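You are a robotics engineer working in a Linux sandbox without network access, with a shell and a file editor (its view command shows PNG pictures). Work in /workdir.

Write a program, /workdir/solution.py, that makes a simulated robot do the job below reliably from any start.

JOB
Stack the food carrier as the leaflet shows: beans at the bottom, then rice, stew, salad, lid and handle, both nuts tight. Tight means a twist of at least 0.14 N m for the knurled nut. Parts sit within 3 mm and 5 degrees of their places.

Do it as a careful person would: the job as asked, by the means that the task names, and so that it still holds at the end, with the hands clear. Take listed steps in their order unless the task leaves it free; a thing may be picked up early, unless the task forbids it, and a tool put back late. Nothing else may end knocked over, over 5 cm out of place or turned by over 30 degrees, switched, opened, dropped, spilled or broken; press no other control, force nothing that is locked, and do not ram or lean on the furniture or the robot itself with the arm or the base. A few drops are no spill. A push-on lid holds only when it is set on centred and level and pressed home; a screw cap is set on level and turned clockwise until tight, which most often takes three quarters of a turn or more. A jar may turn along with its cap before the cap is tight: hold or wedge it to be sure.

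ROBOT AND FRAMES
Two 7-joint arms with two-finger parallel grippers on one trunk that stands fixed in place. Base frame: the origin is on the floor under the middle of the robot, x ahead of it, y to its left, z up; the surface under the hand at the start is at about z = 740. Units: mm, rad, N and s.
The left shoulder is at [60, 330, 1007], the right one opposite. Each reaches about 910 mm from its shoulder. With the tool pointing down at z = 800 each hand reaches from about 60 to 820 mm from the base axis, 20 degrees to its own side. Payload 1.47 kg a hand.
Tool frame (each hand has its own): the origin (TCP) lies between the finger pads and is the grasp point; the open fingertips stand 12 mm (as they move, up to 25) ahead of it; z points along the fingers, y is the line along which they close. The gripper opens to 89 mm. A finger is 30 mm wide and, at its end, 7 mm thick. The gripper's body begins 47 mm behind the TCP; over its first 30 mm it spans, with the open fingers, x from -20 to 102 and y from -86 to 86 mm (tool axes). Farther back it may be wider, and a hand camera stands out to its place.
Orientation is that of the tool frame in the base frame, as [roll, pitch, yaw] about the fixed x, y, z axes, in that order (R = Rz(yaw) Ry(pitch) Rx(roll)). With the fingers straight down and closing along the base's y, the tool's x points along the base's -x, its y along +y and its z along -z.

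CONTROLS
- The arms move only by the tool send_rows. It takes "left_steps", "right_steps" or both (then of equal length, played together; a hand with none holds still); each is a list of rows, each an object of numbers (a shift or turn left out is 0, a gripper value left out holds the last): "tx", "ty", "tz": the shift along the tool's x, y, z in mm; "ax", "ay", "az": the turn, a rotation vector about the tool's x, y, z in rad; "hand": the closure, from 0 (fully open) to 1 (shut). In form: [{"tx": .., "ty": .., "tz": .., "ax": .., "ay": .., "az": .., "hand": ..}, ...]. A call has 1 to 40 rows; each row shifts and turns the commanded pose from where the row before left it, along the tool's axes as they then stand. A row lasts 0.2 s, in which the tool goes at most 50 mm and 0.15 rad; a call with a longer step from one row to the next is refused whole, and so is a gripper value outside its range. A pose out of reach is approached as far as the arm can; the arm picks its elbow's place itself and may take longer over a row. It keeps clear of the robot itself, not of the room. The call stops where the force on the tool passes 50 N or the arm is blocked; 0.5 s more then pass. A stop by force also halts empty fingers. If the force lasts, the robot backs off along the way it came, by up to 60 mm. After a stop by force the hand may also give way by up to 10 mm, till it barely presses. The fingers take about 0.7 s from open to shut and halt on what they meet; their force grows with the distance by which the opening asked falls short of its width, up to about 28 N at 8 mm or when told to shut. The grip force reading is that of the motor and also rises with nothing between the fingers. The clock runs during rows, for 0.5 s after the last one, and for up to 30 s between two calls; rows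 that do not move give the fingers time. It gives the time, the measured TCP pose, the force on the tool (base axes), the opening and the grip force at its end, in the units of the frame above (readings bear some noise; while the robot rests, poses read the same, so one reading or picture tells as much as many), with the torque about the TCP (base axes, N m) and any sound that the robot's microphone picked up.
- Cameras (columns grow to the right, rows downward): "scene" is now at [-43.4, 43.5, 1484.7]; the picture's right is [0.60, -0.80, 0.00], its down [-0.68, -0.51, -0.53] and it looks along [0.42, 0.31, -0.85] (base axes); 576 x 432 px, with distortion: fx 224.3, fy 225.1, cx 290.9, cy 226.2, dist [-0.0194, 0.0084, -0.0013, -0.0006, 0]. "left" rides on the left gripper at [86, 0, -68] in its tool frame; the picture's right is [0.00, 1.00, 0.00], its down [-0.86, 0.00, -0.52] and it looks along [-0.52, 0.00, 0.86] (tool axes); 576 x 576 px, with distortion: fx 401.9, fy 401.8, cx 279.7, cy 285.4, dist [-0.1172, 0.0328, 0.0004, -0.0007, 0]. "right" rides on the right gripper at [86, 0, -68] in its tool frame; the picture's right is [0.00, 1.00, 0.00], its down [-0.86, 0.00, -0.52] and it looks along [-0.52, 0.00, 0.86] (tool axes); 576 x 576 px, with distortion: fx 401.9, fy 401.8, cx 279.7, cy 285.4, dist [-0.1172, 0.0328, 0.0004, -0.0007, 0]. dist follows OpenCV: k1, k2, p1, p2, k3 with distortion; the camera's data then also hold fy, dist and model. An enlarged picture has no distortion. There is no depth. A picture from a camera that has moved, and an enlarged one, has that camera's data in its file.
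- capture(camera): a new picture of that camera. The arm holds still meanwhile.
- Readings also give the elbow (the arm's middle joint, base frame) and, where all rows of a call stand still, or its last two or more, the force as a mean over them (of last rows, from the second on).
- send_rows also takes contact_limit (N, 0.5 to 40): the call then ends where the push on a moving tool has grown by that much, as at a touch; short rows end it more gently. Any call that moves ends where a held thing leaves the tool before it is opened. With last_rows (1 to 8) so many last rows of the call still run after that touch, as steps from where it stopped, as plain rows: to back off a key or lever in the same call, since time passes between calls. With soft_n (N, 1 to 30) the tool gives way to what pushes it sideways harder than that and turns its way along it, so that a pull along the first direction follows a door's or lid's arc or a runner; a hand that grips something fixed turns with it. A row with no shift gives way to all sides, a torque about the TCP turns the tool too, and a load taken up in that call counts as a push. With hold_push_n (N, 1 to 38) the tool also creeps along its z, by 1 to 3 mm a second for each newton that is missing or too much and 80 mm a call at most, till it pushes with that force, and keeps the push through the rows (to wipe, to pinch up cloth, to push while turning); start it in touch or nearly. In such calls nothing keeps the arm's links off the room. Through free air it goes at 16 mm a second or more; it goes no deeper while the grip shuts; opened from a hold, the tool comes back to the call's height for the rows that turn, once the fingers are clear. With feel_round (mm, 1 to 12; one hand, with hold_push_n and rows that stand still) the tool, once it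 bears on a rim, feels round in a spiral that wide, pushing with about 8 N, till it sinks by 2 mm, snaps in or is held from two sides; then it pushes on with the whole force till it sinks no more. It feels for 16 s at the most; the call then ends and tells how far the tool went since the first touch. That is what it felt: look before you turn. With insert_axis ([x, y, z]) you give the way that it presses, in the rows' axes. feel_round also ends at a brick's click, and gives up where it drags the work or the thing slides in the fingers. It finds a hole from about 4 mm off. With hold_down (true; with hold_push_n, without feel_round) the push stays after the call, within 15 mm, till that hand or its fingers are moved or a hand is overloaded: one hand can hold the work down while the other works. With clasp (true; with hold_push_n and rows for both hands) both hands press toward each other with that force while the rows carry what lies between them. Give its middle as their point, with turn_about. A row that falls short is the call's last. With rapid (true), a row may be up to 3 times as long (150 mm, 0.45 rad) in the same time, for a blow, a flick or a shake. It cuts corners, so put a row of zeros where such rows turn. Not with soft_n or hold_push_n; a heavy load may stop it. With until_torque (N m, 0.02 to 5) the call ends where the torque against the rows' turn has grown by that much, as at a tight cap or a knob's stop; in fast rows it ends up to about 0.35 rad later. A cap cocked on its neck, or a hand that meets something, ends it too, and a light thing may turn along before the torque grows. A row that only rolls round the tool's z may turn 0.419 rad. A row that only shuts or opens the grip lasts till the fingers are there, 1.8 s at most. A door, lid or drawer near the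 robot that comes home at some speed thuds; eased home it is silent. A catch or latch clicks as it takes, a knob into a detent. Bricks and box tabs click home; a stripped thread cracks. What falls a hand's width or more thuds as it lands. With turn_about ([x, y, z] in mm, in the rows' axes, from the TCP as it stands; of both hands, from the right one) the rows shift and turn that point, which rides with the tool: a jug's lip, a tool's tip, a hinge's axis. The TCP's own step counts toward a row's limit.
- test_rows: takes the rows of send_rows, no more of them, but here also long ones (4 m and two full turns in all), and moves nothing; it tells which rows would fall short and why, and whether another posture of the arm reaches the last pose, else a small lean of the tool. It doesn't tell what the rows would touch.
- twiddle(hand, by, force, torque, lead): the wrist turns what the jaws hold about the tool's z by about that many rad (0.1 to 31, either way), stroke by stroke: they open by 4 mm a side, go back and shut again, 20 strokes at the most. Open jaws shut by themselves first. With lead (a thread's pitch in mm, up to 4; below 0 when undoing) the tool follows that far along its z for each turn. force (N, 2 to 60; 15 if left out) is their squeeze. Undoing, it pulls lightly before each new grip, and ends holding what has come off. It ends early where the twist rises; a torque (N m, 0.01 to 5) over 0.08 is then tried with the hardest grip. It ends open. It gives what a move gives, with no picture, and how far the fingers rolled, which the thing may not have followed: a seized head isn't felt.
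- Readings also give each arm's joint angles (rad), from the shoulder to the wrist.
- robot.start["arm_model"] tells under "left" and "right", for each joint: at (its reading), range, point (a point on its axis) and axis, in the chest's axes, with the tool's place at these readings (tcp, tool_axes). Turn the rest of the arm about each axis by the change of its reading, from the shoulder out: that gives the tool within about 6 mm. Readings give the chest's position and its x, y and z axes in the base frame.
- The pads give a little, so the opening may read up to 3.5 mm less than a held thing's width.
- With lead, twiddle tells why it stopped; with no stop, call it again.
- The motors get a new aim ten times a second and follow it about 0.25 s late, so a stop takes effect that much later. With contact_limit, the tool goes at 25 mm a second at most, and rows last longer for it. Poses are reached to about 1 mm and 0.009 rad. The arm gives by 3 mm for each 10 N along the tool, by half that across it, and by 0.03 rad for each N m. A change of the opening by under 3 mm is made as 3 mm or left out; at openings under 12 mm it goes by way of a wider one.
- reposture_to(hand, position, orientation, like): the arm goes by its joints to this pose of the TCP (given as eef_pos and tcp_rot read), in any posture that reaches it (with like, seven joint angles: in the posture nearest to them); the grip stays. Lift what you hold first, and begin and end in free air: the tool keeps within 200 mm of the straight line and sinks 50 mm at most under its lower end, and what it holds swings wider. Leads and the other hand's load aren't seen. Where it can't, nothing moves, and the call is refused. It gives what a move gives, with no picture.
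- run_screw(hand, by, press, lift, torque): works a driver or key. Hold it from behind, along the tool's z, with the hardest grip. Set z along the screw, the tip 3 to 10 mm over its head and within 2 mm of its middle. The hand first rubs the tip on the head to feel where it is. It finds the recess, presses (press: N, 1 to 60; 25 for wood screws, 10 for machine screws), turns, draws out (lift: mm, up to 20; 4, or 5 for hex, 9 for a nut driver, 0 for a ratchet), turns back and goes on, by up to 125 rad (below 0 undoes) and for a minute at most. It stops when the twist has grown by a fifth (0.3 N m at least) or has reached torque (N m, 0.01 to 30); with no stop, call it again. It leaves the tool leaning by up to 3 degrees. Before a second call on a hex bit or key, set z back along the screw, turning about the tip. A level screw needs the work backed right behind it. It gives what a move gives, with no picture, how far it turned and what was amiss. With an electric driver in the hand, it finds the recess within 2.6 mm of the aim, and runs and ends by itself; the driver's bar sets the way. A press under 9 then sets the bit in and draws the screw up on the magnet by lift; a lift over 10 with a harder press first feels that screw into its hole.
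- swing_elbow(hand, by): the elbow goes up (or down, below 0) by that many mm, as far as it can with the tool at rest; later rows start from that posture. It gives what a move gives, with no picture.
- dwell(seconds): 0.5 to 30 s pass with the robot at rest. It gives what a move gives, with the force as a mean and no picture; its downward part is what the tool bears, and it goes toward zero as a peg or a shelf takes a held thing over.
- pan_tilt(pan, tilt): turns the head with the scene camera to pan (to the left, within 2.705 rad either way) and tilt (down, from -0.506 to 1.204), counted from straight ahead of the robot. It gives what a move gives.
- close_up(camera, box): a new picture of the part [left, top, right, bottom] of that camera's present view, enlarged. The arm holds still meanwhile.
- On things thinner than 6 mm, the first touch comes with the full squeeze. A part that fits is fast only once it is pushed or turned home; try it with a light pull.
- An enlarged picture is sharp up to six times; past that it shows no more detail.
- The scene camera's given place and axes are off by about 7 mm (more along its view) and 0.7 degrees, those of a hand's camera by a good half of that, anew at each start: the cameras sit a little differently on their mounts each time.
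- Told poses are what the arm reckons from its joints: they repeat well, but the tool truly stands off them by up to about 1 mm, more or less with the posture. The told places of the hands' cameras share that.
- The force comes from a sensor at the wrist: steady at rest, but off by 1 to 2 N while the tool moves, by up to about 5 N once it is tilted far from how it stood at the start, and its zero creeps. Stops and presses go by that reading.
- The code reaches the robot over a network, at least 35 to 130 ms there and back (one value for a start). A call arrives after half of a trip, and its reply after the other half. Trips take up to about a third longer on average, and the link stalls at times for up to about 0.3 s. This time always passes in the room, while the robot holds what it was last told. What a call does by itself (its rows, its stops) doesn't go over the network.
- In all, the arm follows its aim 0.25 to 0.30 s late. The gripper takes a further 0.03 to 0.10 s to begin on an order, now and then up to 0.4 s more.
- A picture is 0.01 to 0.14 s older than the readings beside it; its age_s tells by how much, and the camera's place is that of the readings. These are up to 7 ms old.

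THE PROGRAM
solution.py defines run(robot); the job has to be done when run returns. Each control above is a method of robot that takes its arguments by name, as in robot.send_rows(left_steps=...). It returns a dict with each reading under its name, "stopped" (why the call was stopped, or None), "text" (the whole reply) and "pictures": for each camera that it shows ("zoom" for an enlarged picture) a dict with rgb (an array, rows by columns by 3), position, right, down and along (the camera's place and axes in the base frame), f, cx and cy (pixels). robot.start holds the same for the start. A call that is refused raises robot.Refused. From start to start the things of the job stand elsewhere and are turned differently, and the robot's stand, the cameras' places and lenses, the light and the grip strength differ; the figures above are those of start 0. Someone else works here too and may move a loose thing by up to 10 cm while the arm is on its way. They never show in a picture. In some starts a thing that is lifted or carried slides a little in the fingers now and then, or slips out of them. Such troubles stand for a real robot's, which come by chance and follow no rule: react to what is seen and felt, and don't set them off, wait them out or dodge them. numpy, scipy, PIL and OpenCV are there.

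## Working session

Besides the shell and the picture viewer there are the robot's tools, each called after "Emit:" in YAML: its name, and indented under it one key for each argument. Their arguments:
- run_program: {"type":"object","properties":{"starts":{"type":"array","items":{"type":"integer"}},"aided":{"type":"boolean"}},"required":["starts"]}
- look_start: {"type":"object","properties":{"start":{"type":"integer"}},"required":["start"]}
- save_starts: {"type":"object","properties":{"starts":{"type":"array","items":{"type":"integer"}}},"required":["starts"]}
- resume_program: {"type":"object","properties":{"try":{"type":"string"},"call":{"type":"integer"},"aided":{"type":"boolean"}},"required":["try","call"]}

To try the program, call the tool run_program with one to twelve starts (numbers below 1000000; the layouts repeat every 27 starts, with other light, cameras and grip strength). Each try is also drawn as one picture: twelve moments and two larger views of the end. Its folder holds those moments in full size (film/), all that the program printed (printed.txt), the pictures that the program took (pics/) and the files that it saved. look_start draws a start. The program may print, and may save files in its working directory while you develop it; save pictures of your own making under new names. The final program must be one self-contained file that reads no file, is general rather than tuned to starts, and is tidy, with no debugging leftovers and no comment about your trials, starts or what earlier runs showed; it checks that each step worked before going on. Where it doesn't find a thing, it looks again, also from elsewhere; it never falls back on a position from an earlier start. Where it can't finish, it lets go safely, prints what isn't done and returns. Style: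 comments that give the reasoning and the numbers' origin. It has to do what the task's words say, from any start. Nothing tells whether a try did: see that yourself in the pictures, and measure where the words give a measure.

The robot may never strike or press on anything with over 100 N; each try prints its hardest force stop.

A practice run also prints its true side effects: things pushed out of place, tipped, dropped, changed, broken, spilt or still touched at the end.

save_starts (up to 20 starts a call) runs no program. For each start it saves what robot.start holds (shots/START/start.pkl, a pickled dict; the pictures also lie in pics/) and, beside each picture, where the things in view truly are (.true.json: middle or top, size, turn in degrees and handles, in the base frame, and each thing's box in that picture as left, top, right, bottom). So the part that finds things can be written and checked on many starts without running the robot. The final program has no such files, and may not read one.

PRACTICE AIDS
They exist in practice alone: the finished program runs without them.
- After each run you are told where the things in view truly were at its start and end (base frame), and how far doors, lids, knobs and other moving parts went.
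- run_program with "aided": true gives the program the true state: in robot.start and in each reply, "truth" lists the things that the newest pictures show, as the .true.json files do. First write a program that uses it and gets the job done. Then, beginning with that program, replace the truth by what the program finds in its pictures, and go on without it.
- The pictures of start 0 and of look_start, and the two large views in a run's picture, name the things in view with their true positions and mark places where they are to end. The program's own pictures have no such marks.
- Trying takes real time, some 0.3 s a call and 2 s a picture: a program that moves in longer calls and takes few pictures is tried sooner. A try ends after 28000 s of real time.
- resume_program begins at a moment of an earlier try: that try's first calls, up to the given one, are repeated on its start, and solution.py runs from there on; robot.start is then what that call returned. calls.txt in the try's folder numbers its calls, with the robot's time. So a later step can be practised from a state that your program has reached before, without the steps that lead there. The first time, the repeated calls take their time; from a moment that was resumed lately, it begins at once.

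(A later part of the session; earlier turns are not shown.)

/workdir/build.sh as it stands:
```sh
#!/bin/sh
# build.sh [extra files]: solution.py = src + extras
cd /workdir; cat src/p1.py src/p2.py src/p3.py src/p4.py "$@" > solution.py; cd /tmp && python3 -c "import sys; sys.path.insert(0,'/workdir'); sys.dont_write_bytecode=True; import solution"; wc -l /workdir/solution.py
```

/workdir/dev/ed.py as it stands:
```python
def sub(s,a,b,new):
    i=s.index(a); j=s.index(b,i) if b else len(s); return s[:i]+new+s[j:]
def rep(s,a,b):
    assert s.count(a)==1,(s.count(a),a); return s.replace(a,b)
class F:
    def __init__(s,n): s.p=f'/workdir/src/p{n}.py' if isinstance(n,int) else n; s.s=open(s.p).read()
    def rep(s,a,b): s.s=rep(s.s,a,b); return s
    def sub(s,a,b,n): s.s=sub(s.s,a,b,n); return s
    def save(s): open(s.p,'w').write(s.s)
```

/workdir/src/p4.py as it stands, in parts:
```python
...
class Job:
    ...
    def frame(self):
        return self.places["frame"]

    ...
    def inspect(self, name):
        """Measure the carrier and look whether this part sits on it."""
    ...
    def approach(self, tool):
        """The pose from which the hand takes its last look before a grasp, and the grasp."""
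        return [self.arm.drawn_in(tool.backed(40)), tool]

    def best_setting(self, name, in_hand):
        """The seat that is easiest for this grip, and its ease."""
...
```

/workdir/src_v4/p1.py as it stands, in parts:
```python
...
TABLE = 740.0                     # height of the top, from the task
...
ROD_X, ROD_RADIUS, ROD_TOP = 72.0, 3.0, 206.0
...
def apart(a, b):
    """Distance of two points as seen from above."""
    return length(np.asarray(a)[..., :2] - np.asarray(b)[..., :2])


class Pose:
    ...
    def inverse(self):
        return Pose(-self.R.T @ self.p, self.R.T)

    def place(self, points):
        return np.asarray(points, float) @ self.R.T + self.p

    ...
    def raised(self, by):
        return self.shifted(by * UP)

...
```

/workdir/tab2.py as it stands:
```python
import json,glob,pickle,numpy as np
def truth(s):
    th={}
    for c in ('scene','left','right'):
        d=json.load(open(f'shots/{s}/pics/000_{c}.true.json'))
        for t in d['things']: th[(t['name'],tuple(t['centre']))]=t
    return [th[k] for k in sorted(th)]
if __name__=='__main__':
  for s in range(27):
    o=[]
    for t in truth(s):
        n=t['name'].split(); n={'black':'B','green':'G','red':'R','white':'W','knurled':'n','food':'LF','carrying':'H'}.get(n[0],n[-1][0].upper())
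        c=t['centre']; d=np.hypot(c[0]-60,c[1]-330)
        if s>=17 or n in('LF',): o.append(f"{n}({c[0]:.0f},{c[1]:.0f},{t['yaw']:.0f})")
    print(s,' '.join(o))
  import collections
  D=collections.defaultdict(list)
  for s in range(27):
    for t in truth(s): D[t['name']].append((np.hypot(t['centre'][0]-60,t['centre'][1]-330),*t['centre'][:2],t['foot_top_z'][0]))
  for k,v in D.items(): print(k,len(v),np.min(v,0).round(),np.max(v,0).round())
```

```bash
cd /workdir && f=runs/029_start95/log.txt; awk '{n=substr($0,2,3)+0} n>=47&&n<=63' $f | sed 's/ rice(.*//; s/J56 \[[^]]*\]//' | cut -c1-190; echo ......; awk '{n=substr($0,2,3)+0} n>=246&&n<=291' $f | sed 's/ salad(.*//; s/J56 \[[^]]*\]//; s/beans([^)]*) rice([^)]*)//' | grep -v "^.\{15\}fit find_tip  q0.[2-6]"| cut -c1-170
```

```text
[ 47    84]    fit find_tip  q0.92 s1.00 at [671.9 249.5 946. ] yaw0.0 tilt0.0 d [-1.7 -0.3  0. ] [0. 0. 0.] ov14
[ 47    84]    frame True [678.02 321.3  740.  ] 85.1
[ 47    84]    fit inspect beans q0.97 s1.00 at [679.2 321.5 744.8] yaw85.3 tilt0.5 d [ 1.2  0.2 -0.2] [-0.1  0.4  0.2] ov15
[ 47    84] << inspect True
[ 47    84]    rel [ 0.35 -1.17 -0.17] 0.45546104944460597
[ 47    84] FORCED reseat beans
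[ 47    84] PRINT beans: it doesn't sit in its place
[ 47    84] >> assemble beans
[ 47    84] >> inspect beans
[ 47    84] << inspect False
[ 47    84] >> search beans
[ 47    84] >> pick beans
[ 48    89] send_rows 15  [731.5, 300.7, 990.4] J7 -1.726  F [0.2, -0.1, 0.0] M [0.01, 0.04, -0.02] w 26.6 
[ 49    89]    truth frame(679,321,740,y-95,t0) beans(680,322,745,y85,t0)
[ 49    89]    fit refresh beans q0.53 s1.00 at [679.  321.1 740. ] yaw85.1 tilt0.0 d [ 1.  -0.2  0. ] [ 0.   0.  -0.1] ov16
[ 50    90] send_rows 5  [733.0, 300.4, 838.2] J7 -1.618  F [0.0, -0.1, 0.1] M [0.01, 0.0, -0.01] w 26.6 
[ 51    90]    truth frame(679,321,740,y-95,t0) beans(680,322,745,y85,t0)
[ 51    90]    fit sight_part beans q0.84 s0.93 at [680.2 322.4 745.5] yaw85.4 tilt0.5 d [1.  0.9 0.7] [0.  0.  0.1] ov17
[ 52    92] send_rows 2  [733.2, 301.4, 829.7] J7 -1.616  F [0.0, -0.1, 0.1] M [0.02, 0.01, 0.0] w 26.6 
[ 53    93] send_rows 6 {'contact_limit': 4.0} [733.4, 301.9, 799.8] J7 -1.607  F [0.5, -0.1, 0.2] M [0.01, 0.09, -0.01] w 26.6 
[ 54    94] send_rows 1  [733.5, 301.8, 800.2] J7 -1.607  F [0.0, 0.0, 0.0] M [0.0, 0.02, -0.02] w 26.6 
[ 55    95] send_rows 1  [733.0, 302.0, 800.2] J7 -1.606  F [-2.0, 0.4, 0.1] M [0.0, 0.04, 0.03] w 4.3 
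[ 55    95] >> carry
[ 56    97] send_rows 5  [733.7, 301.6, 814.7] J7 -1.611  F [-1.2, 0.1, -4.1] M [-0.07, -0.16, 0.0] w 4.3 
[ 57    97]    truth frame(681,321,740,y-95,t0) beans(683,321,756,y85,t1)
[ 57    97]    fit see_load beans q0.74 s0.64 at [682.2 321.7 758.2] yaw85.5 tilt0.8 d [ 0.6 -0.8 -2.2] [-0.3 -0.6 -0.1] ov18
[ 58   106] send_rows 40  [547.7, 203.5, 1017.8] J7 1.459  F [0.4, -0.1, -2.9] M [0.08, 0.23, -0.01] w 4.3 
[ 59   106] send_rows 1  [547.0, 203.3, 1017.4] J7 1.459  F [0.0, -0.2, -3.6] M [0.09, 0.19, -0.02] w 4.3 
[ 60   106]    truth frame(667,323,740,y-94,t0) beans(599,182,959,y-96,t1)
[ 60   106]    fit see_load beans q0.90 s0.66 at [598.  181.9 961.4] yaw-95.4 tilt0.5 d [-0.4  0.4 -0.1] [ 0.4  0.2 -0.2] ov19
[ 60   106] >> sight_rod
[ 61   111] send_rows 17  [662.5, 342.3, 1018.2] J7 1.288  F [0.2, 0.1, -3.5] M [0.05, 0.23, -0.03] w 4.3 
[ 62   111]    truth frame(667,323,740,y-94,t0) beans(715,321,961,y-95,t1)
[ 62   111]    fit see_load beans q0.84 s0.65 at [714.2 321.7 962.9] yaw-94.8 tilt0.4 d [-0.2  0.3  0.3] [ 0.1  0.1 -0. ] ov20
[ 63   111]    fit find_tip  q0.11 s1.00 at [678.9 394.6 946. ] yaw0.0 tilt0.0 d [-5.2  1.6  0. ] [0. 0. 0.] ov21
[ 63   111]    fit find_tip  q0.00 s1.00 at [688.7 393.  946. ] yaw0.0 tilt0.0 d [0. 0. 0.] [0. 0. 0.] ov22
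[ 63   111]    fit find_tip  q0.15 s1.00 at [683.2 399.3 946. ] yaw0.0 tilt0.0 d [-3.2  2.3  0. ] [0. 0. 0.] ov23
[ 63   111]    fit find_tip  q0.26 s1.00 at [677.4 395.  946. ] yaw0.0 tilt0.0 d [-4.5 -2.   0. ] [0. 0. 0.] ov24
[ 63   111]    fit find_tip  q0.25 s1.00 at [677.4 394.9 946. ] yaw0.0 tilt0.0 d [-2.3  1.9  0. ] [0. 0. 0.] ov25
[ 63   111]    fit find_tip  q0.00 s1.00 at [681.9 389.1 946. ] yaw0.0 tilt0.0 d [0. 0. 0.] [0. 0. 0.] ov26
[ 63   111]    fit find_tip  q0.00 s1.00 at [686.4 389.1 946. ] yaw0.0 tilt0.0 d [0. 0. 0.] [0. 0. 0.] ov27
[ 63   111]    fit find_tip  q0.00 s1.00 at [684.2 393.  946. ] yaw0.0 tilt0.0 d [0. 0. 0.] [0. 0. 0.] ov28
[ 63   111] PRINT beans: the rod isn't where it was
[ 63   111] >> set_down
......
[246   402] send_rows 2  [604.5, 309.2, 958.6] J7 -1.189  F [-0.1, 0.1, -3.1] M [-0.05, 0.15, -0.02] w 4.3 
[247   402]    truth frame(661,322,740,y-94,t0)  stew(659,323,897,y88,t4)
[247   402]    fit see_load stew q0.88 s0.51 at [657.9 326.7 904.7] yaw-91.5 tilt4.2 d [-0.4 -0.1 -1.4] [-0.8  0.6  0.4] ov111
[248   404] send_rows 4  [603.6, 310.6, 967.5] J7 -1.269  F [-0.1, 0.5, -3.6] M [-0.1, 0.16, -0.01] w 4.3 
[249   406] send_rows 18 {'contact_limit': 3.0} [603.5, 310.9, 960.7] J7 -1.265  F [-0.6, 0.1, -1.7] M [0.06, 0.08, 0.03] w 4.3 row 8: TOUCH; 
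[250   406]    truth frame(661,322,740,y-94,t0)  stew(659,322,904,y88,t2)
[250   406]    fit see_load stew q0.90 s0.51 at [658.4 324.5 907.7] yaw-92.2 tilt1.2 d [0.1 0.5 1.3] [ 1.1 -0.2 -0.2] ov112
[251   407] send_rows 2  [603.9, 311.2, 964.5] J7 -1.269  F [0.0, 0.5, -3.4] M [-0.11, 0.19, -0.01] w 4.3 
[252   407]    truth frame(661,322,740,y-94,t0)  stew(659,322,908,y88,t1)
[252   407]    fit see_load stew q0.92 s0.51 at [658.4 324.1 909.7] yaw-92.0 tilt0.4 d [-0.4 -0.2 -1.4] [-0.9  0.6  0.3] ov113
[253   408] send_rows 2  [603.7, 309.3, 966.9] J7 -1.271  F [0.0, 0.2, -3.2] M [-0.06, 0.19, -0.01] w 4.3 
[254   411] send_rows 18 {'contact_limit': 3.0} [603.7, 309.7, 959.5] J7 -1.267  F [-0.7, 0.2, -1.4] M [0.09, 0.05, 0.03] w 4.3 row 9: TOUCH; 
[255   411]    truth frame(661,322,740,y-94,t0)  stew(659,321,902,y88,t3)
[255   411]    fit see_load stew q0.90 s0.50 at [658.8 323.6 907.1] yaw-92.2 tilt1.7 d [0.2 0.6 1.7] [ 1.4 -0.5 -0.2] ov114
[256   412] send_rows 2  [604.1, 310.0, 962.9] J7 -1.271  F [-0.3, 0.2, -2.8] M [-0.03, 0.13, 0.0] w 4.3 
[257   412]    truth frame(661,322,740,y-94,t0)  stew(659,321,907,y88,t1)
[257   412]    fit see_load stew q0.91 s0.51 at [658.6 323.3 908.9] yaw-91.9 tilt0.6 d [-0.3 -0.2 -1.4] [-0.8  0.5  0.3] ov115
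[258   413] send_rows 3  [604.3, 311.6, 965.8] J7 -1.283  F [-0.3, 0.3, -3.4] M [-0.07, 0.14, -0.01] w 4.3 
[259   416] send_rows 17 {'contact_limit': 3.0} [604.0, 312.1, 961.0] J7 -1.281  F [-0.3, 0.1, -2.3] M [0.02, 0.09, -0.01] w 4.3 row 8: TOUCH; 
[260   416]    truth frame(661,322,740,y-94,t0)  stew(659,323,905,y88,t2)
[260   416]    fit see_load stew q0.94 s0.50 at [659.  325.6 907.9] yaw-92.0 tilt1.1 d [0.1 0.4 1.1] [ 1.  -0.3 -0.2] ov116
[261   417] send_rows 2  [603.9, 312.1, 963.7] J7 -1.281  F [-0.2, 0.4, -3.0] M [-0.07, 0.16, -0.01] w 4.3 
[262   417]    truth frame(661,322,740,y-94,t0)  stew(659,324,908,y88,t0)
[262   417]    fit see_load stew q0.94 s0.51 at [658.4 325.3 909.3] yaw-91.6 tilt0.3 d [-0.5 -0.2 -1.4] [-0.8  0.6  0.4] ov117
[263   418] send_rows 2  [602.9, 311.0, 965.3] J7 -1.288  F [-0.1, 0.4, -3.4] M [-0.1, 0.17, -0.01] w 4.3 
[264   420] send_rows 18 {'contact_limit': 3.0} [603.1, 310.9, 959.4] J7 -1.297  F [-0.5, 0.3, -1.6] M [0.07, 0.08, 0.04] w 4.3 row 9: TOUCH; 
[265   420]    truth frame(661,322,740,y-94,t0)  stew(658,321,902,y87,t3)
[265   420]    fit see_load stew q0.71 s0.52 at [658.1 322.8 904.7] yaw-92.7 tilt0.3 d [ 0.2 -0.6 -0.5] [-0.3 -0.2 -0.3] ov118
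[265   420]    fit see_load stew q0.94 s0.50 at [658.6 324.1 907.2] yaw-92.7 tilt1.9 d [0.6 0.7 2. ] [ 1.6 -1.  -0.3] ov119
[266   422] send_rows 2  [602.5, 311.0, 963.3] J7 -1.302  F [-0.2, 0.2, -3.3] M [-0.05, 0.14, -0.01] w 4.3 
[267   422]    truth frame(661,322,740,y-94,t0)  stew(657,322,907,y88,t1)
[267   422]    fit see_load stew q0.90 s0.51 at [657.5 323.7 908.8] yaw-92.4 tilt0.4 d [-0.5 -0.2 -1.9] [-1.   0.9  0.3] ov120
[268   423] send_rows 3  [604.8, 310.7, 966.3] J7 -1.307  F [-0.1, 0.3, -3.3] M [-0.07, 0.17, -0.01] w 4.3 
[269   426] send_rows 18 {'contact_limit': 3.0} [604.8, 310.5, 958.9] J7 -1.297  F [-0.5, 0.3, -2.2] M [0.0, 0.1, 0.0] w 4.3 row 10: TOUCH; 
[270   426]    truth frame(661,322,740,y-94,t0)  stew(660,321,902,y87,t3)
[270   426]    fit see_load stew q0.92 s0.50 at [660.2 324.  906.6] yaw-92.4 tilt2.1 d [0.2 0.6 1.7] [ 1.5 -0.4 -0.2] ov121
[271   427] send_rows 2  [604.7, 310.7, 962.3] J7 -1.304  F [-0.3, 0.1, -3.0] M [-0.03, 0.13, -0.01] w 4.3 
[272   427]    truth frame(661,322,740,y-94,t0)  stew(660,321,907,y88,t1)
[272   427]    fit see_load stew q0.94 s0.50 at [659.5 323.7 908.5] yaw-92.1 tilt0.8 d [-0.4 -0.1 -1.2] [-0.7  0.5  0.3] ov122
[273   428] send_rows 3  [603.2, 312.1, 965.5] J7 -1.325  F [0.1, 0.2, -3.4] M [-0.07, 0.18, -0.01] w 4.7 
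[274   430] send_rows 17 {'contact_limit': 3.0} [602.9, 312.6, 959.8] J7 -1.314  F [-0.7, -0.1, -2.1] M [0.03, 0.07, 0.01] w 4.3 row 8: TOUCH; 
[275   430]    truth frame(661,322,740,y-94,t0)  stew(658,323,903,y88,t2)
[275   430]    fit see_load stew q0.92 s0.50 at [658.  326.  907.2] yaw-92.1 tilt1.7 d [0.2 0.6 1.3] [ 1.3 -0.3 -0.1] ov123
[276   432] send_rows 2  [603.6, 312.6, 963.1] J7 -1.319  F [-0.1, 0.4, -2.9] M [-0.06, 0.15, -0.01] w 4.3 
[277   432]    truth frame(661,322,740,y-94,t0)  stew(658,323,908,y88,t1)
[277   432]    fit see_load stew q0.95 s0.50 at [657.5 325.4 908.9] yaw-91.7 tilt0.6 d [-0.4 -0.1 -1.4] [-0.8  0.6  0.4] ov124
[278   433] send_rows 3  [603.4, 310.1, 966.3] J7 -1.332  F [-0.1, 0.5, -3.4] M [-0.1, 0.17, -0.01] w 4.7 
[279   435] send_rows 18 {'contact_limit': 3.0} [603.4, 311.0, 960.7] J7 -1.33  F [-0.2, 0.7, -2.1] M [0.09, 0.09, 0.03] w 4.3 row 7: TOUCH; 
[280   435]    truth frame(661,322,740,y-94,t0)  stew(659,321,905,y87,t2)
[280   435]    fit see_load stew q0.89 s0.50 at [658.4 323.  908.3] yaw-92.5 tilt0.8 d [ 0.4 -0.1  1.4] [ 0.5 -0.5 -0.4] ov125
[281   436] send_rows 2  [603.4, 309.5, 964.7] J7 -1.332  F [-0.4, 0.4, -3.3] M [-0.08, 0.11, -0.01] w 4.7 
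[282   436]    truth frame(661,322,740,y-94,t0)  stew(658,319,909,y88,t0)
[282   436]    fit see_load stew q0.87 s0.50 at [658.2 321.  910.2] yaw-92.2 tilt0.6 d [-0.5 -0.2 -1.8] [-1.   0.8  0.4] ov126
[283   437] send_rows 2  [605.0, 312.0, 966.7] J7 -1.335  F [0.2, 0.3, -3.6] M [-0.08, 0.21, -0.01] w 4.7 
[284   441] send_rows 17 {'contact_limit': 3.0} [605.3, 311.6, 947.2] J7 -1.335  F [0.0, 0.6, -3.3] M [-0.09, 0.2, -0.01] w 4.3 row 17: TOUCH; 
[285   441]    truth frame(661,322,740,y-94,t0)  stew(661,320,886,y87,t4)
[285   441]    fit see_load stew q0.74 s0.50 at [660.9 322.  894.9] yaw-92.6 tilt1.9 d [ 0.4 -1.2  1.3] [-1.5 -0.6 -0.4] ov127
[286   443] send_rows 2  [605.2, 311.5, 951.8] J7 -1.335  F [0.1, 0.6, -3.5] M [-0.08, 0.17, -0.01] w 4.3 
[287   443]    truth frame(661,322,740,y-94,t0)  stew(661,320,890,y87,t4)
[287   443]    fit see_load stew q0.92 s0.52 at [660.8 320.3 897.3] yaw-93.0 tilt3.9 d [ 0.1 -1.7 -1.6] [-2.   0.  -0.4] ov128
[288   444] send_rows 3  [602.8, 310.3, 954.8] J7 -1.258  F [0.3, 0.4, -3.2] M [-0.05, 0.19, -0.02] w 4.3 
[289   446] send_rows 7 {'contact_limit': 3.0} [603.1, 310.4, 947.8] J7 -1.26  F [0.4, 0.8, -1.1] M [-0.2, 0.06, 0.04] w 4.3 
[290   446]    truth frame(660,323,740,y-92,t0)  stew(659,321,891,y87,t2)
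[290   446]    fit see_load stew q0.88 s0.53 at [658.6 322.9 894.1] yaw-92.2 tilt1.5 d [ 0.5 -0.9  0.6] [-0.9 -0.6 -0.3] ov129
[291   447] send_rows 2  [602.8, 310.7, 950.3] J7 -1.257  F [0.5, 0.6, -3.5] M [-0.05, 0.14, 0.04] w 4.3 
[291   447] PRINT stew: it sticks 71 mm over its seat
[291   447] >> set_down
```

```bash
cd /workdir && f=runs/029_start95/log.txt; awk '{n=substr($0,2,3)+0} n>=226&&n<=247' $f | sed 's/ salad(.*//; s/J56 \[[^]]*\]//; s/beans([^)]*) rice([^)]*)//' | grep -v "^.\{15\}fit find_tip  q0.[2-6]"| cut -c1-170; echo .....;  awk '{n=substr($0,2,3)+0} n>=466&&n<=490' $f | sed 's/ nut(.*//; s/J56 \[[^]]*\]//; s/beans(.*salad([^)]*)//' | grep -v "^.\{15\}fit find_tip  q0.[2-6]"| cut -c1-170
```

```text
[226   369]    fit find_tip  q0.91 s1.00 at [657.7 252.1 946. ] yaw0.0 tilt0.0 d [-0.   0.5  0. ] [0. 0. 0.] ov100
[226   369]    frame True [660.33 324.19 740.  ] 87.9
[226   369]    fit inspect stew q0.94 s1.00 at [660.5 323.5 825.1] yaw87.7 tilt0.2 d [ 0.2 -0.7  0.1] [-0.1  0.2 -0.2] ov101
[226   369] << inspect True
[226   369]    rel [-0.67 -0.24  0.14] 0.23634804726319317
[226   369] FORCED reseat stew
[226   369] PRINT stew: it doesn't sit in its place
[226   369] >> assemble stew
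[226   369] >> inspect stew
[226   369] << inspect False
[226   369] >> search stew
[226   369] >> pick stew
[227   374] send_rows 15  [715.5, 337.8, 991.0] J7 1.798  F [0.1, 0.2, -0.3] M [-0.04, 0.01, 0.0] w 26.6 
[228   374]    truth frame(661,323,740,y-92,t0)  stew(661,323,825,y-92,t0)
[228   374]    fit refresh stew q0.35 s1.00 at [661.  323.3 740. ] yaw88.0 tilt0.0 d [ 0.7 -0.9  0. ] [0.  0.  0.1] ov102
[229   375] send_rows 3  [715.7, 337.5, 920.1] J7 1.791  F [0.1, 0.3, -0.3] M [-0.03, 0.02, 0.0] w 26.6 
[230   375]    truth frame(661,323,740,y-92,t0)  stew(661,323,825,y-92,t0)
[230   375]    fit sight_part stew q0.83 s0.79 at [660.9 322.4 825.2] yaw87.7 tilt0.2 d [-0.1 -0.   0. ] [ 0.  -0.   0.1] ov103
[231   376] send_rows 3  [715.7, 337.5, 909.4] J7 1.798  F [0.0, 0.1, -0.1] M [-0.01, 0.01, 0.0] w 26.6 
[232   378] send_rows 6 {'contact_limit': 4.0} [715.9, 337.2, 879.9] J7 1.81  F [-0.2, 0.2, 0.0] M [-0.02, -0.02, 0.0] w 26.6 
[233   379] send_rows 1  [716.0, 337.3, 880.2] J7 1.81  F [-0.1, 0.0, -0.1] M [0.0, -0.01, 0.0] w 26.6 
[234   380] send_rows 1  [716.1, 337.4, 880.3] J7 1.81  F [0.1, 0.4, -0.1] M [-0.07, -0.07, -0.04] w 4.3 
[234   380] >> carry
[235   382] send_rows 5  [716.2, 337.3, 895.7] J7 1.812  F [0.1, 0.2, -3.4] M [0.0, -0.15, -0.02] w 4.3 
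[236   382]    truth frame(661,323,740,y-92,t0)  stew(662,323,838,y-92,t1)
[236   382]    fit see_load stew q0.76 s0.56 at [661.8 322.6 839.8] yaw87.7 tilt0.7 d [ 0.2  1.1 -2.1] [ 0.5 -0.6 -0.2] ov104
[237   390] send_rows 38  [538.8, 455.0, 1017.2] J7 -1.529  F [0.0, 0.3, -3.4] M [-0.1, 0.17, 0.0] w 4.3 
[238   390]    truth frame(661,322,740,y-94,t0)  stew(593,468,960,y88,t1)
[238   390]    fit see_load stew q0.91 s0.56 at [592.8 469.9 961.1] yaw-91.8 tilt0.7 d [-0.3 -0.5 -0.3] [-0.5  0.3  0. ] ov105
[238   390] >> sight_rod
[239   395] send_rows 17  [642.3, 304.8, 1018.0] J7 -1.162  F [-0.1, 0.2, -3.4] M [-0.07, 0.18, -0.02] w 4.3 
[240   395]    truth frame(661,322,740,y-94,t0)  stew(696,318,962,y88,t1)
[240   395]    fit see_load stew q0.94 s0.56 at [696.4 320.  962.8] yaw-91.9 tilt0.3 d [-0.2 -0.1  0.1] [-0.   0.2  0.1] ov106
[241   395]    fit find_tip  q0.89 s1.00 at [655.7 251.5 946. ] yaw0.0 tilt0.0 d [-2.  -0.8  0. ] [0. 0. 0.] ov107
[241   395]    frame [658.33 323.44 740.  ]
[241   395] >> line_up 173.8
[242   397] send_rows 9  [603.8, 308.3, 969.1] J7 -1.175  F [-0.2, 0.2, -3.4] M [-0.08, 0.17, -0.01] w 4.3 
[243   397]    truth frame(661,322,740,y-94,t0)  stew(658,322,913,y88,t1)
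[243   397]    fit see_load stew q0.96 s0.56 at [657.8 323.4 913.7] yaw-91.8 tilt0.4 d [-0.1  0.   0. ] [0.  0.1 0. ] ov108
[243   397] >> lower 85.0
[244   401] send_rows 19 {'contact_limit': 3.0} [604.4, 308.8, 955.0] J7 -1.178  F [-0.6, -0.4, -1.6] M [0.08, 0.05, 0.01] w 4.3 row 15: TOUCH; 
[245   401]    truth frame(661,322,740,y-94,t0)  stew(659,323,893,y88,t6)
[245   401]    fit see_load stew q0.62 s0.56 at [658.6 324.7 899. ] yaw-92.3 tilt2.0 d [-0.3  0.9 -1.5] [1.5 0.4 0.1] ov109
[245   401]    fit see_load stew q0.88 s0.51 at [658.6 327.  902.9] yaw-91.8 tilt5.5 d [-0.3  3.2  2.4] [5.  0.  0.6] ov110
[246   402] send_rows 2  [604.5, 309.2, 958.6] J7 -1.189  F [-0.1, 0.1, -3.1] M [-0.05, 0.15, -0.02] w 4.3 
[247   402]    truth frame(661,322,740,y-94,t0)  stew(659,323,897,y88,t4)
[247   402]    fit see_load stew q0.88 s0.51 at [657.9 326.7 904.7] yaw-91.5 tilt4.2 d [-0.4 -0.1 -1.4] [-0.8  0.6  0.4] ov111
.....
[466   694] send_rows 5  [516.9, 320.4, 803.1] J7 -1.094  F [0.0, 0.8, -1.7] M [-0.1, 0.01, -0.01] w 15.5 
[467   694]    truth frame(660,322,740,y-92,t0)  lid(660,322,905,y-31,t0) handle(517,319,756,y-87,t0)
[467   694]    fit see_load handle q0.91 s0.68 at [516.8 320.4 756.7] yaw92.8 tilt0.5 d [0.1 0.3 1. ] [-0.1  0.2 -0.1] ov201
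[468   701] send_rows 33  [532.9, 225.0, 1006.1] J7 1.705  F [-0.1, 0.6, -1.8] M [-0.09, 0.01, -0.02] w 15.5 
[469   701]    truth frame(660,322,740,y-92,t0)  lid(660,322,905,y-31,t0) handle(533,225,954,y87,t2)
[469   701]    fit see_load handle q0.73 s0.68 at [532.7 225.1 957.6] yaw-93.5 tilt0.8 d [ 0.6  0.2 -2. ] [-0.1 -0.9 -0.7] ov202
[469   701] >> sight_rod
[470   704] send_rows 10  [628.2, 333.7, 1008.0] J7 1.258  F [0.2, 0.9, -1.7] M [-0.13, 0.05, -0.01] w 15.5 
[471   704]    truth frame(660,322,740,y-92,t0)  lid(660,322,905,y-31,t0) handle(628,333,957,y88,t1)
[471   704]    fit see_load handle q0.89 s0.68 at [628.3 333.1 959.6] yaw-92.3 tilt0.9 d [ 0.5 -0.1 -0.3] [ 0.  -0.7  0.3] ov203
[472   704]    fit find_tip  q0.94 s1.00 at [663.  393.7 946. ] yaw0.0 tilt0.0 d [ 1.4 -1.1  0. ] [0. 0. 0.] ov204
[472   704]    frame [659.87 321.76 740.  ]
[472   704] >> line_up 210.0
[473   706] send_rows 7  [660.8, 322.3, 998.0] J7 1.274  F [0.0, 0.8, -1.9] M [-0.1, 0.02, 0.0] w 15.5 
[474   706]    truth frame(660,322,740,y-92,t0)  lid(660,322,905,y-31,t0) handle(660,322,947,y88,t1)
[474   706]    fit see_load handle q0.96 s0.67 at [660.7 322.2 949.6] yaw-92.1 tilt0.6 d [0.3 0.1 0.1] [ 0.1 -0.4  0.2] ov205
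[475   708] send_rows 2  [660.9, 322.2, 998.5] J7 1.265  F [0.1, 0.6, -1.6] M [-0.09, 0.02, 0.0] w 15.5 
[476   708]    truth frame(660,322,740,y-92,t0)  lid(660,322,905,y-31,t0) handle(660,322,947,y87,t0)
[476   708]    fit see_load handle q0.96 s0.67 at [660.4 321.8 950. ] yaw-92.6 tilt0.2 d [0.1 0.  0. ] [ 0.  -0.2  0. ] ov206
[476   708] >> lower 188.3
[477   712] send_rows 20 {'contact_limit': 4.0} [659.9, 322.2, 979.1] J7 1.255  F [0.1, 0.9, -1.8] M [-0.08, -0.01, 0.01] w 15.5 row 20: TOUCH; 
[478   712]    truth frame(660,322,740,y-92,t0)  lid(660,322,905,y-31,t0) handle(659,322,928,y87,t0)
[478   712]    fit see_load handle q0.94 s0.67 at [659.4 321.4 930.5] yaw-92.5 tilt0.3 d [ 0.  -0.2 -0.1] [-0.1 -0.1  0.1] ov207
[479   714] send_rows 2  [659.8, 322.2, 982.5] J7 1.255  F [0.0, 0.7, -1.8] M [-0.09, 0.01, -0.01] w 15.5 
[480   714]    truth frame(660,322,740,y-92,t0)  lid(660,322,905,y-31,t0) handle(659,322,931,y87,t0)
[480   714]    fit see_load handle q0.92 s0.67 at [659.3 321.5 934.3] yaw-92.5 tilt0.3 d [0.  0.1 0.1] [ 0.1 -0.  -0. ] ov208
[481   715] send_rows 2  [659.9, 322.5, 982.0] J7 1.258  F [-0.2, 0.7, -1.7] M [-0.1, -0.02, -0.01] w 15.5 
[482   717] send_rows 7 {'contact_limit': 4.0} [659.8, 322.3, 979.0] J7 1.255  F [-0.1, 0.5, -1.7] M [-0.07, -0.03, 0.0] w 15.5 row 7: TOUCH; 
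[483   717]    truth frame(660,322,740,y-92,t0)  lid(660,322,905,y-31,t0) handle(659,322,928,y87,t1)
[483   717]    fit see_load handle q0.90 s0.67 at [658.9 322.1 930.5] yaw-92.5 tilt0.3 d [-0.  -0.1 -0.1] [-0.1 -0.   0. ] ov209
[484   718] send_rows 2  [660.0, 322.7, 982.7] J7 1.255  F [-0.3, 0.6, -1.7] M [-0.08, -0.02, -0.01] w 15.5 
[485   718]    truth frame(660,322,740,y-92,t0)  lid(660,322,905,y-31,t0) handle(659,322,931,y87,t1)
[485   718]    fit see_load handle q0.92 s0.67 at [658.8 322.3 934.1] yaw-92.5 tilt0.3 d [ 0. -0. -0.] [-0. -0.  0.] ov210
[486   719] send_rows 2  [660.4, 321.7, 982.7] J7 1.257  F [0.0, 1.4, -0.5] M [-0.18, -0.02, -0.01] w 15.5 
[487   720] send_rows 7 {'contact_limit': 4.0} [660.5, 321.8, 982.4] J7 1.253  F [-0.1, 1.0, 0.3] M [-0.06, -0.02, -0.02] w 15.5 row 4: TOUCH; 
[488   720]    truth frame(660,322,740,y-92,t0)  lid(660,322,905,y-31,t0) handle(660,321,931,y87,t0)
[488   720]    fit see_load handle q0.94 s0.67 at [659.6 321.5 934. ] yaw-92.6 tilt0.1 d [0.  0.1 0.1] [ 0.  0. -0.] ov211
[489   722] send_rows 2  [660.2, 321.8, 985.9] J7 1.253  F [0.0, 0.8, -1.8] M [-0.09, 0.02, -0.01] w 15.5 
[490   722]    truth frame(660,322,740,y-92,t0)  lid(660,322,905,y-31,t0) handle(659,321,935,y87,t0)
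[490   722]    fit see_load handle q0.90 s0.67 at [659.3 321.6 937.3] yaw-92.7 tilt0.2 d [0.  0.1 0.1] [ 0.1  0.  -0.1] ov212
```

```bash
cd /workdir/dev && cat > /tmp/e.py <<'EOF'
from ed import F
F(4).rep('''        def merit(tool):
            ease = self.ease(self.approach(tool), self.opening, [name])
            if ease < 0:
                return -np.inf
            onward = self.best_setting(name, tool.inverse() @ self.places[name])[0]
            return ease - 30 * tool.tilt + (onward if onward >= 0 else -100)

        for (self.width, self.opening), tools in grips:
            tool = max(tools, key=merit)
            if merit(tool) > -np.inf:
                return self.places[name].inverse() @ tool
        return None
''','''        place = self.places[name]
        # A part that is on the carrier has to come straight up off the rods.
        rise = TABLE + ROD_TOP - place.p[2] if apart(place.p, self.frame.p) < ROD_X + 10 else 0.0

        def merit(tool):
            ease = self.ease(self.approach(tool) + [tool.raised(rise)], self.opening, [name])
            if ease < 0:
                return -np.inf
            onward = self.best_setting(name, tool.inverse() @ place)[0]
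            return ease - 30 * tool.tilt + (onward if onward >= 0 else -100)

        for (self.width, self.opening), tools in grips:
            tool = max(tools, key=merit)
            if merit(tool) > -np.inf:
                return place.inverse() @ tool
        return None
''').rep('''                if stuck_at < max(height, rest) + 2.0:
                    break
''','''                # Nothing catches less than 2.7 mm over a seat.  But where shifting doesn't
                # help, the load's measured height is likelier to be off; inspect() will tell.
                if stuck_at < max(height, rest) + min(2.0 + 0.5 * catches, 3.5):
                    break
''').save()
EOF
PYTHONPATH=. python3 /tmp/e.py; cd ..; ./build.sh; cd dev; timeout 500 python3 t4.py | tail -5
```

```text
1959 /workdir/solution.py
22: be(190,g26,w28) ri(190,g26,w0) st(160,g30,w30) sa(160,g27,w19) li(190,g36,w28) ha(160,g36,w32) nu(160,g35,w35) nu(190,g40,w40) moved0 slack0 roll1.6 t289 cpu3
23: be(250,g27,w27) ri(280,g37,w37) st(160,g33,w34) sa(190,g40,w18) li(190,g40,w39) ha(160,g39,w39) nu(190,g40,w40) nu(160,g33,w33) moved0 slack0 roll1.6 t319 cpu3
24: be(160,g25,w15) ri(160,g25,w0) st(190,g36,w40) sa(160,g28,w26) li(190,g39,w37) ha(160,g38,w0) nu(160,g35,w23) nu(160,g28,w20) moved0 slack0 roll1.6 t336 cpu4
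25: be(280,g25,w28) ri(250,g32,w0) st(160,g40,w40) sa(160,g34,w24) li(160,g34,w34) ha(160,g32,w30) nu(160,g39,w39) nu(160,g38,w37) moved11 slack0 roll1.5 t335 cpu4
26: be(220,g37,w31) ri(220,g37,w0) st(160,g31,w31) sa(220,g26,w4) li(190,g40,w40) ha(160,g40,w19) nu(190,g38,w38) nu(190,g40,w29) moved0 slack3 roll1.9 t299 cpu3
```

```bash
cd /workdir && ./build.sh dev/hook.py
```

```text
2032 /workdir/solution.py
```

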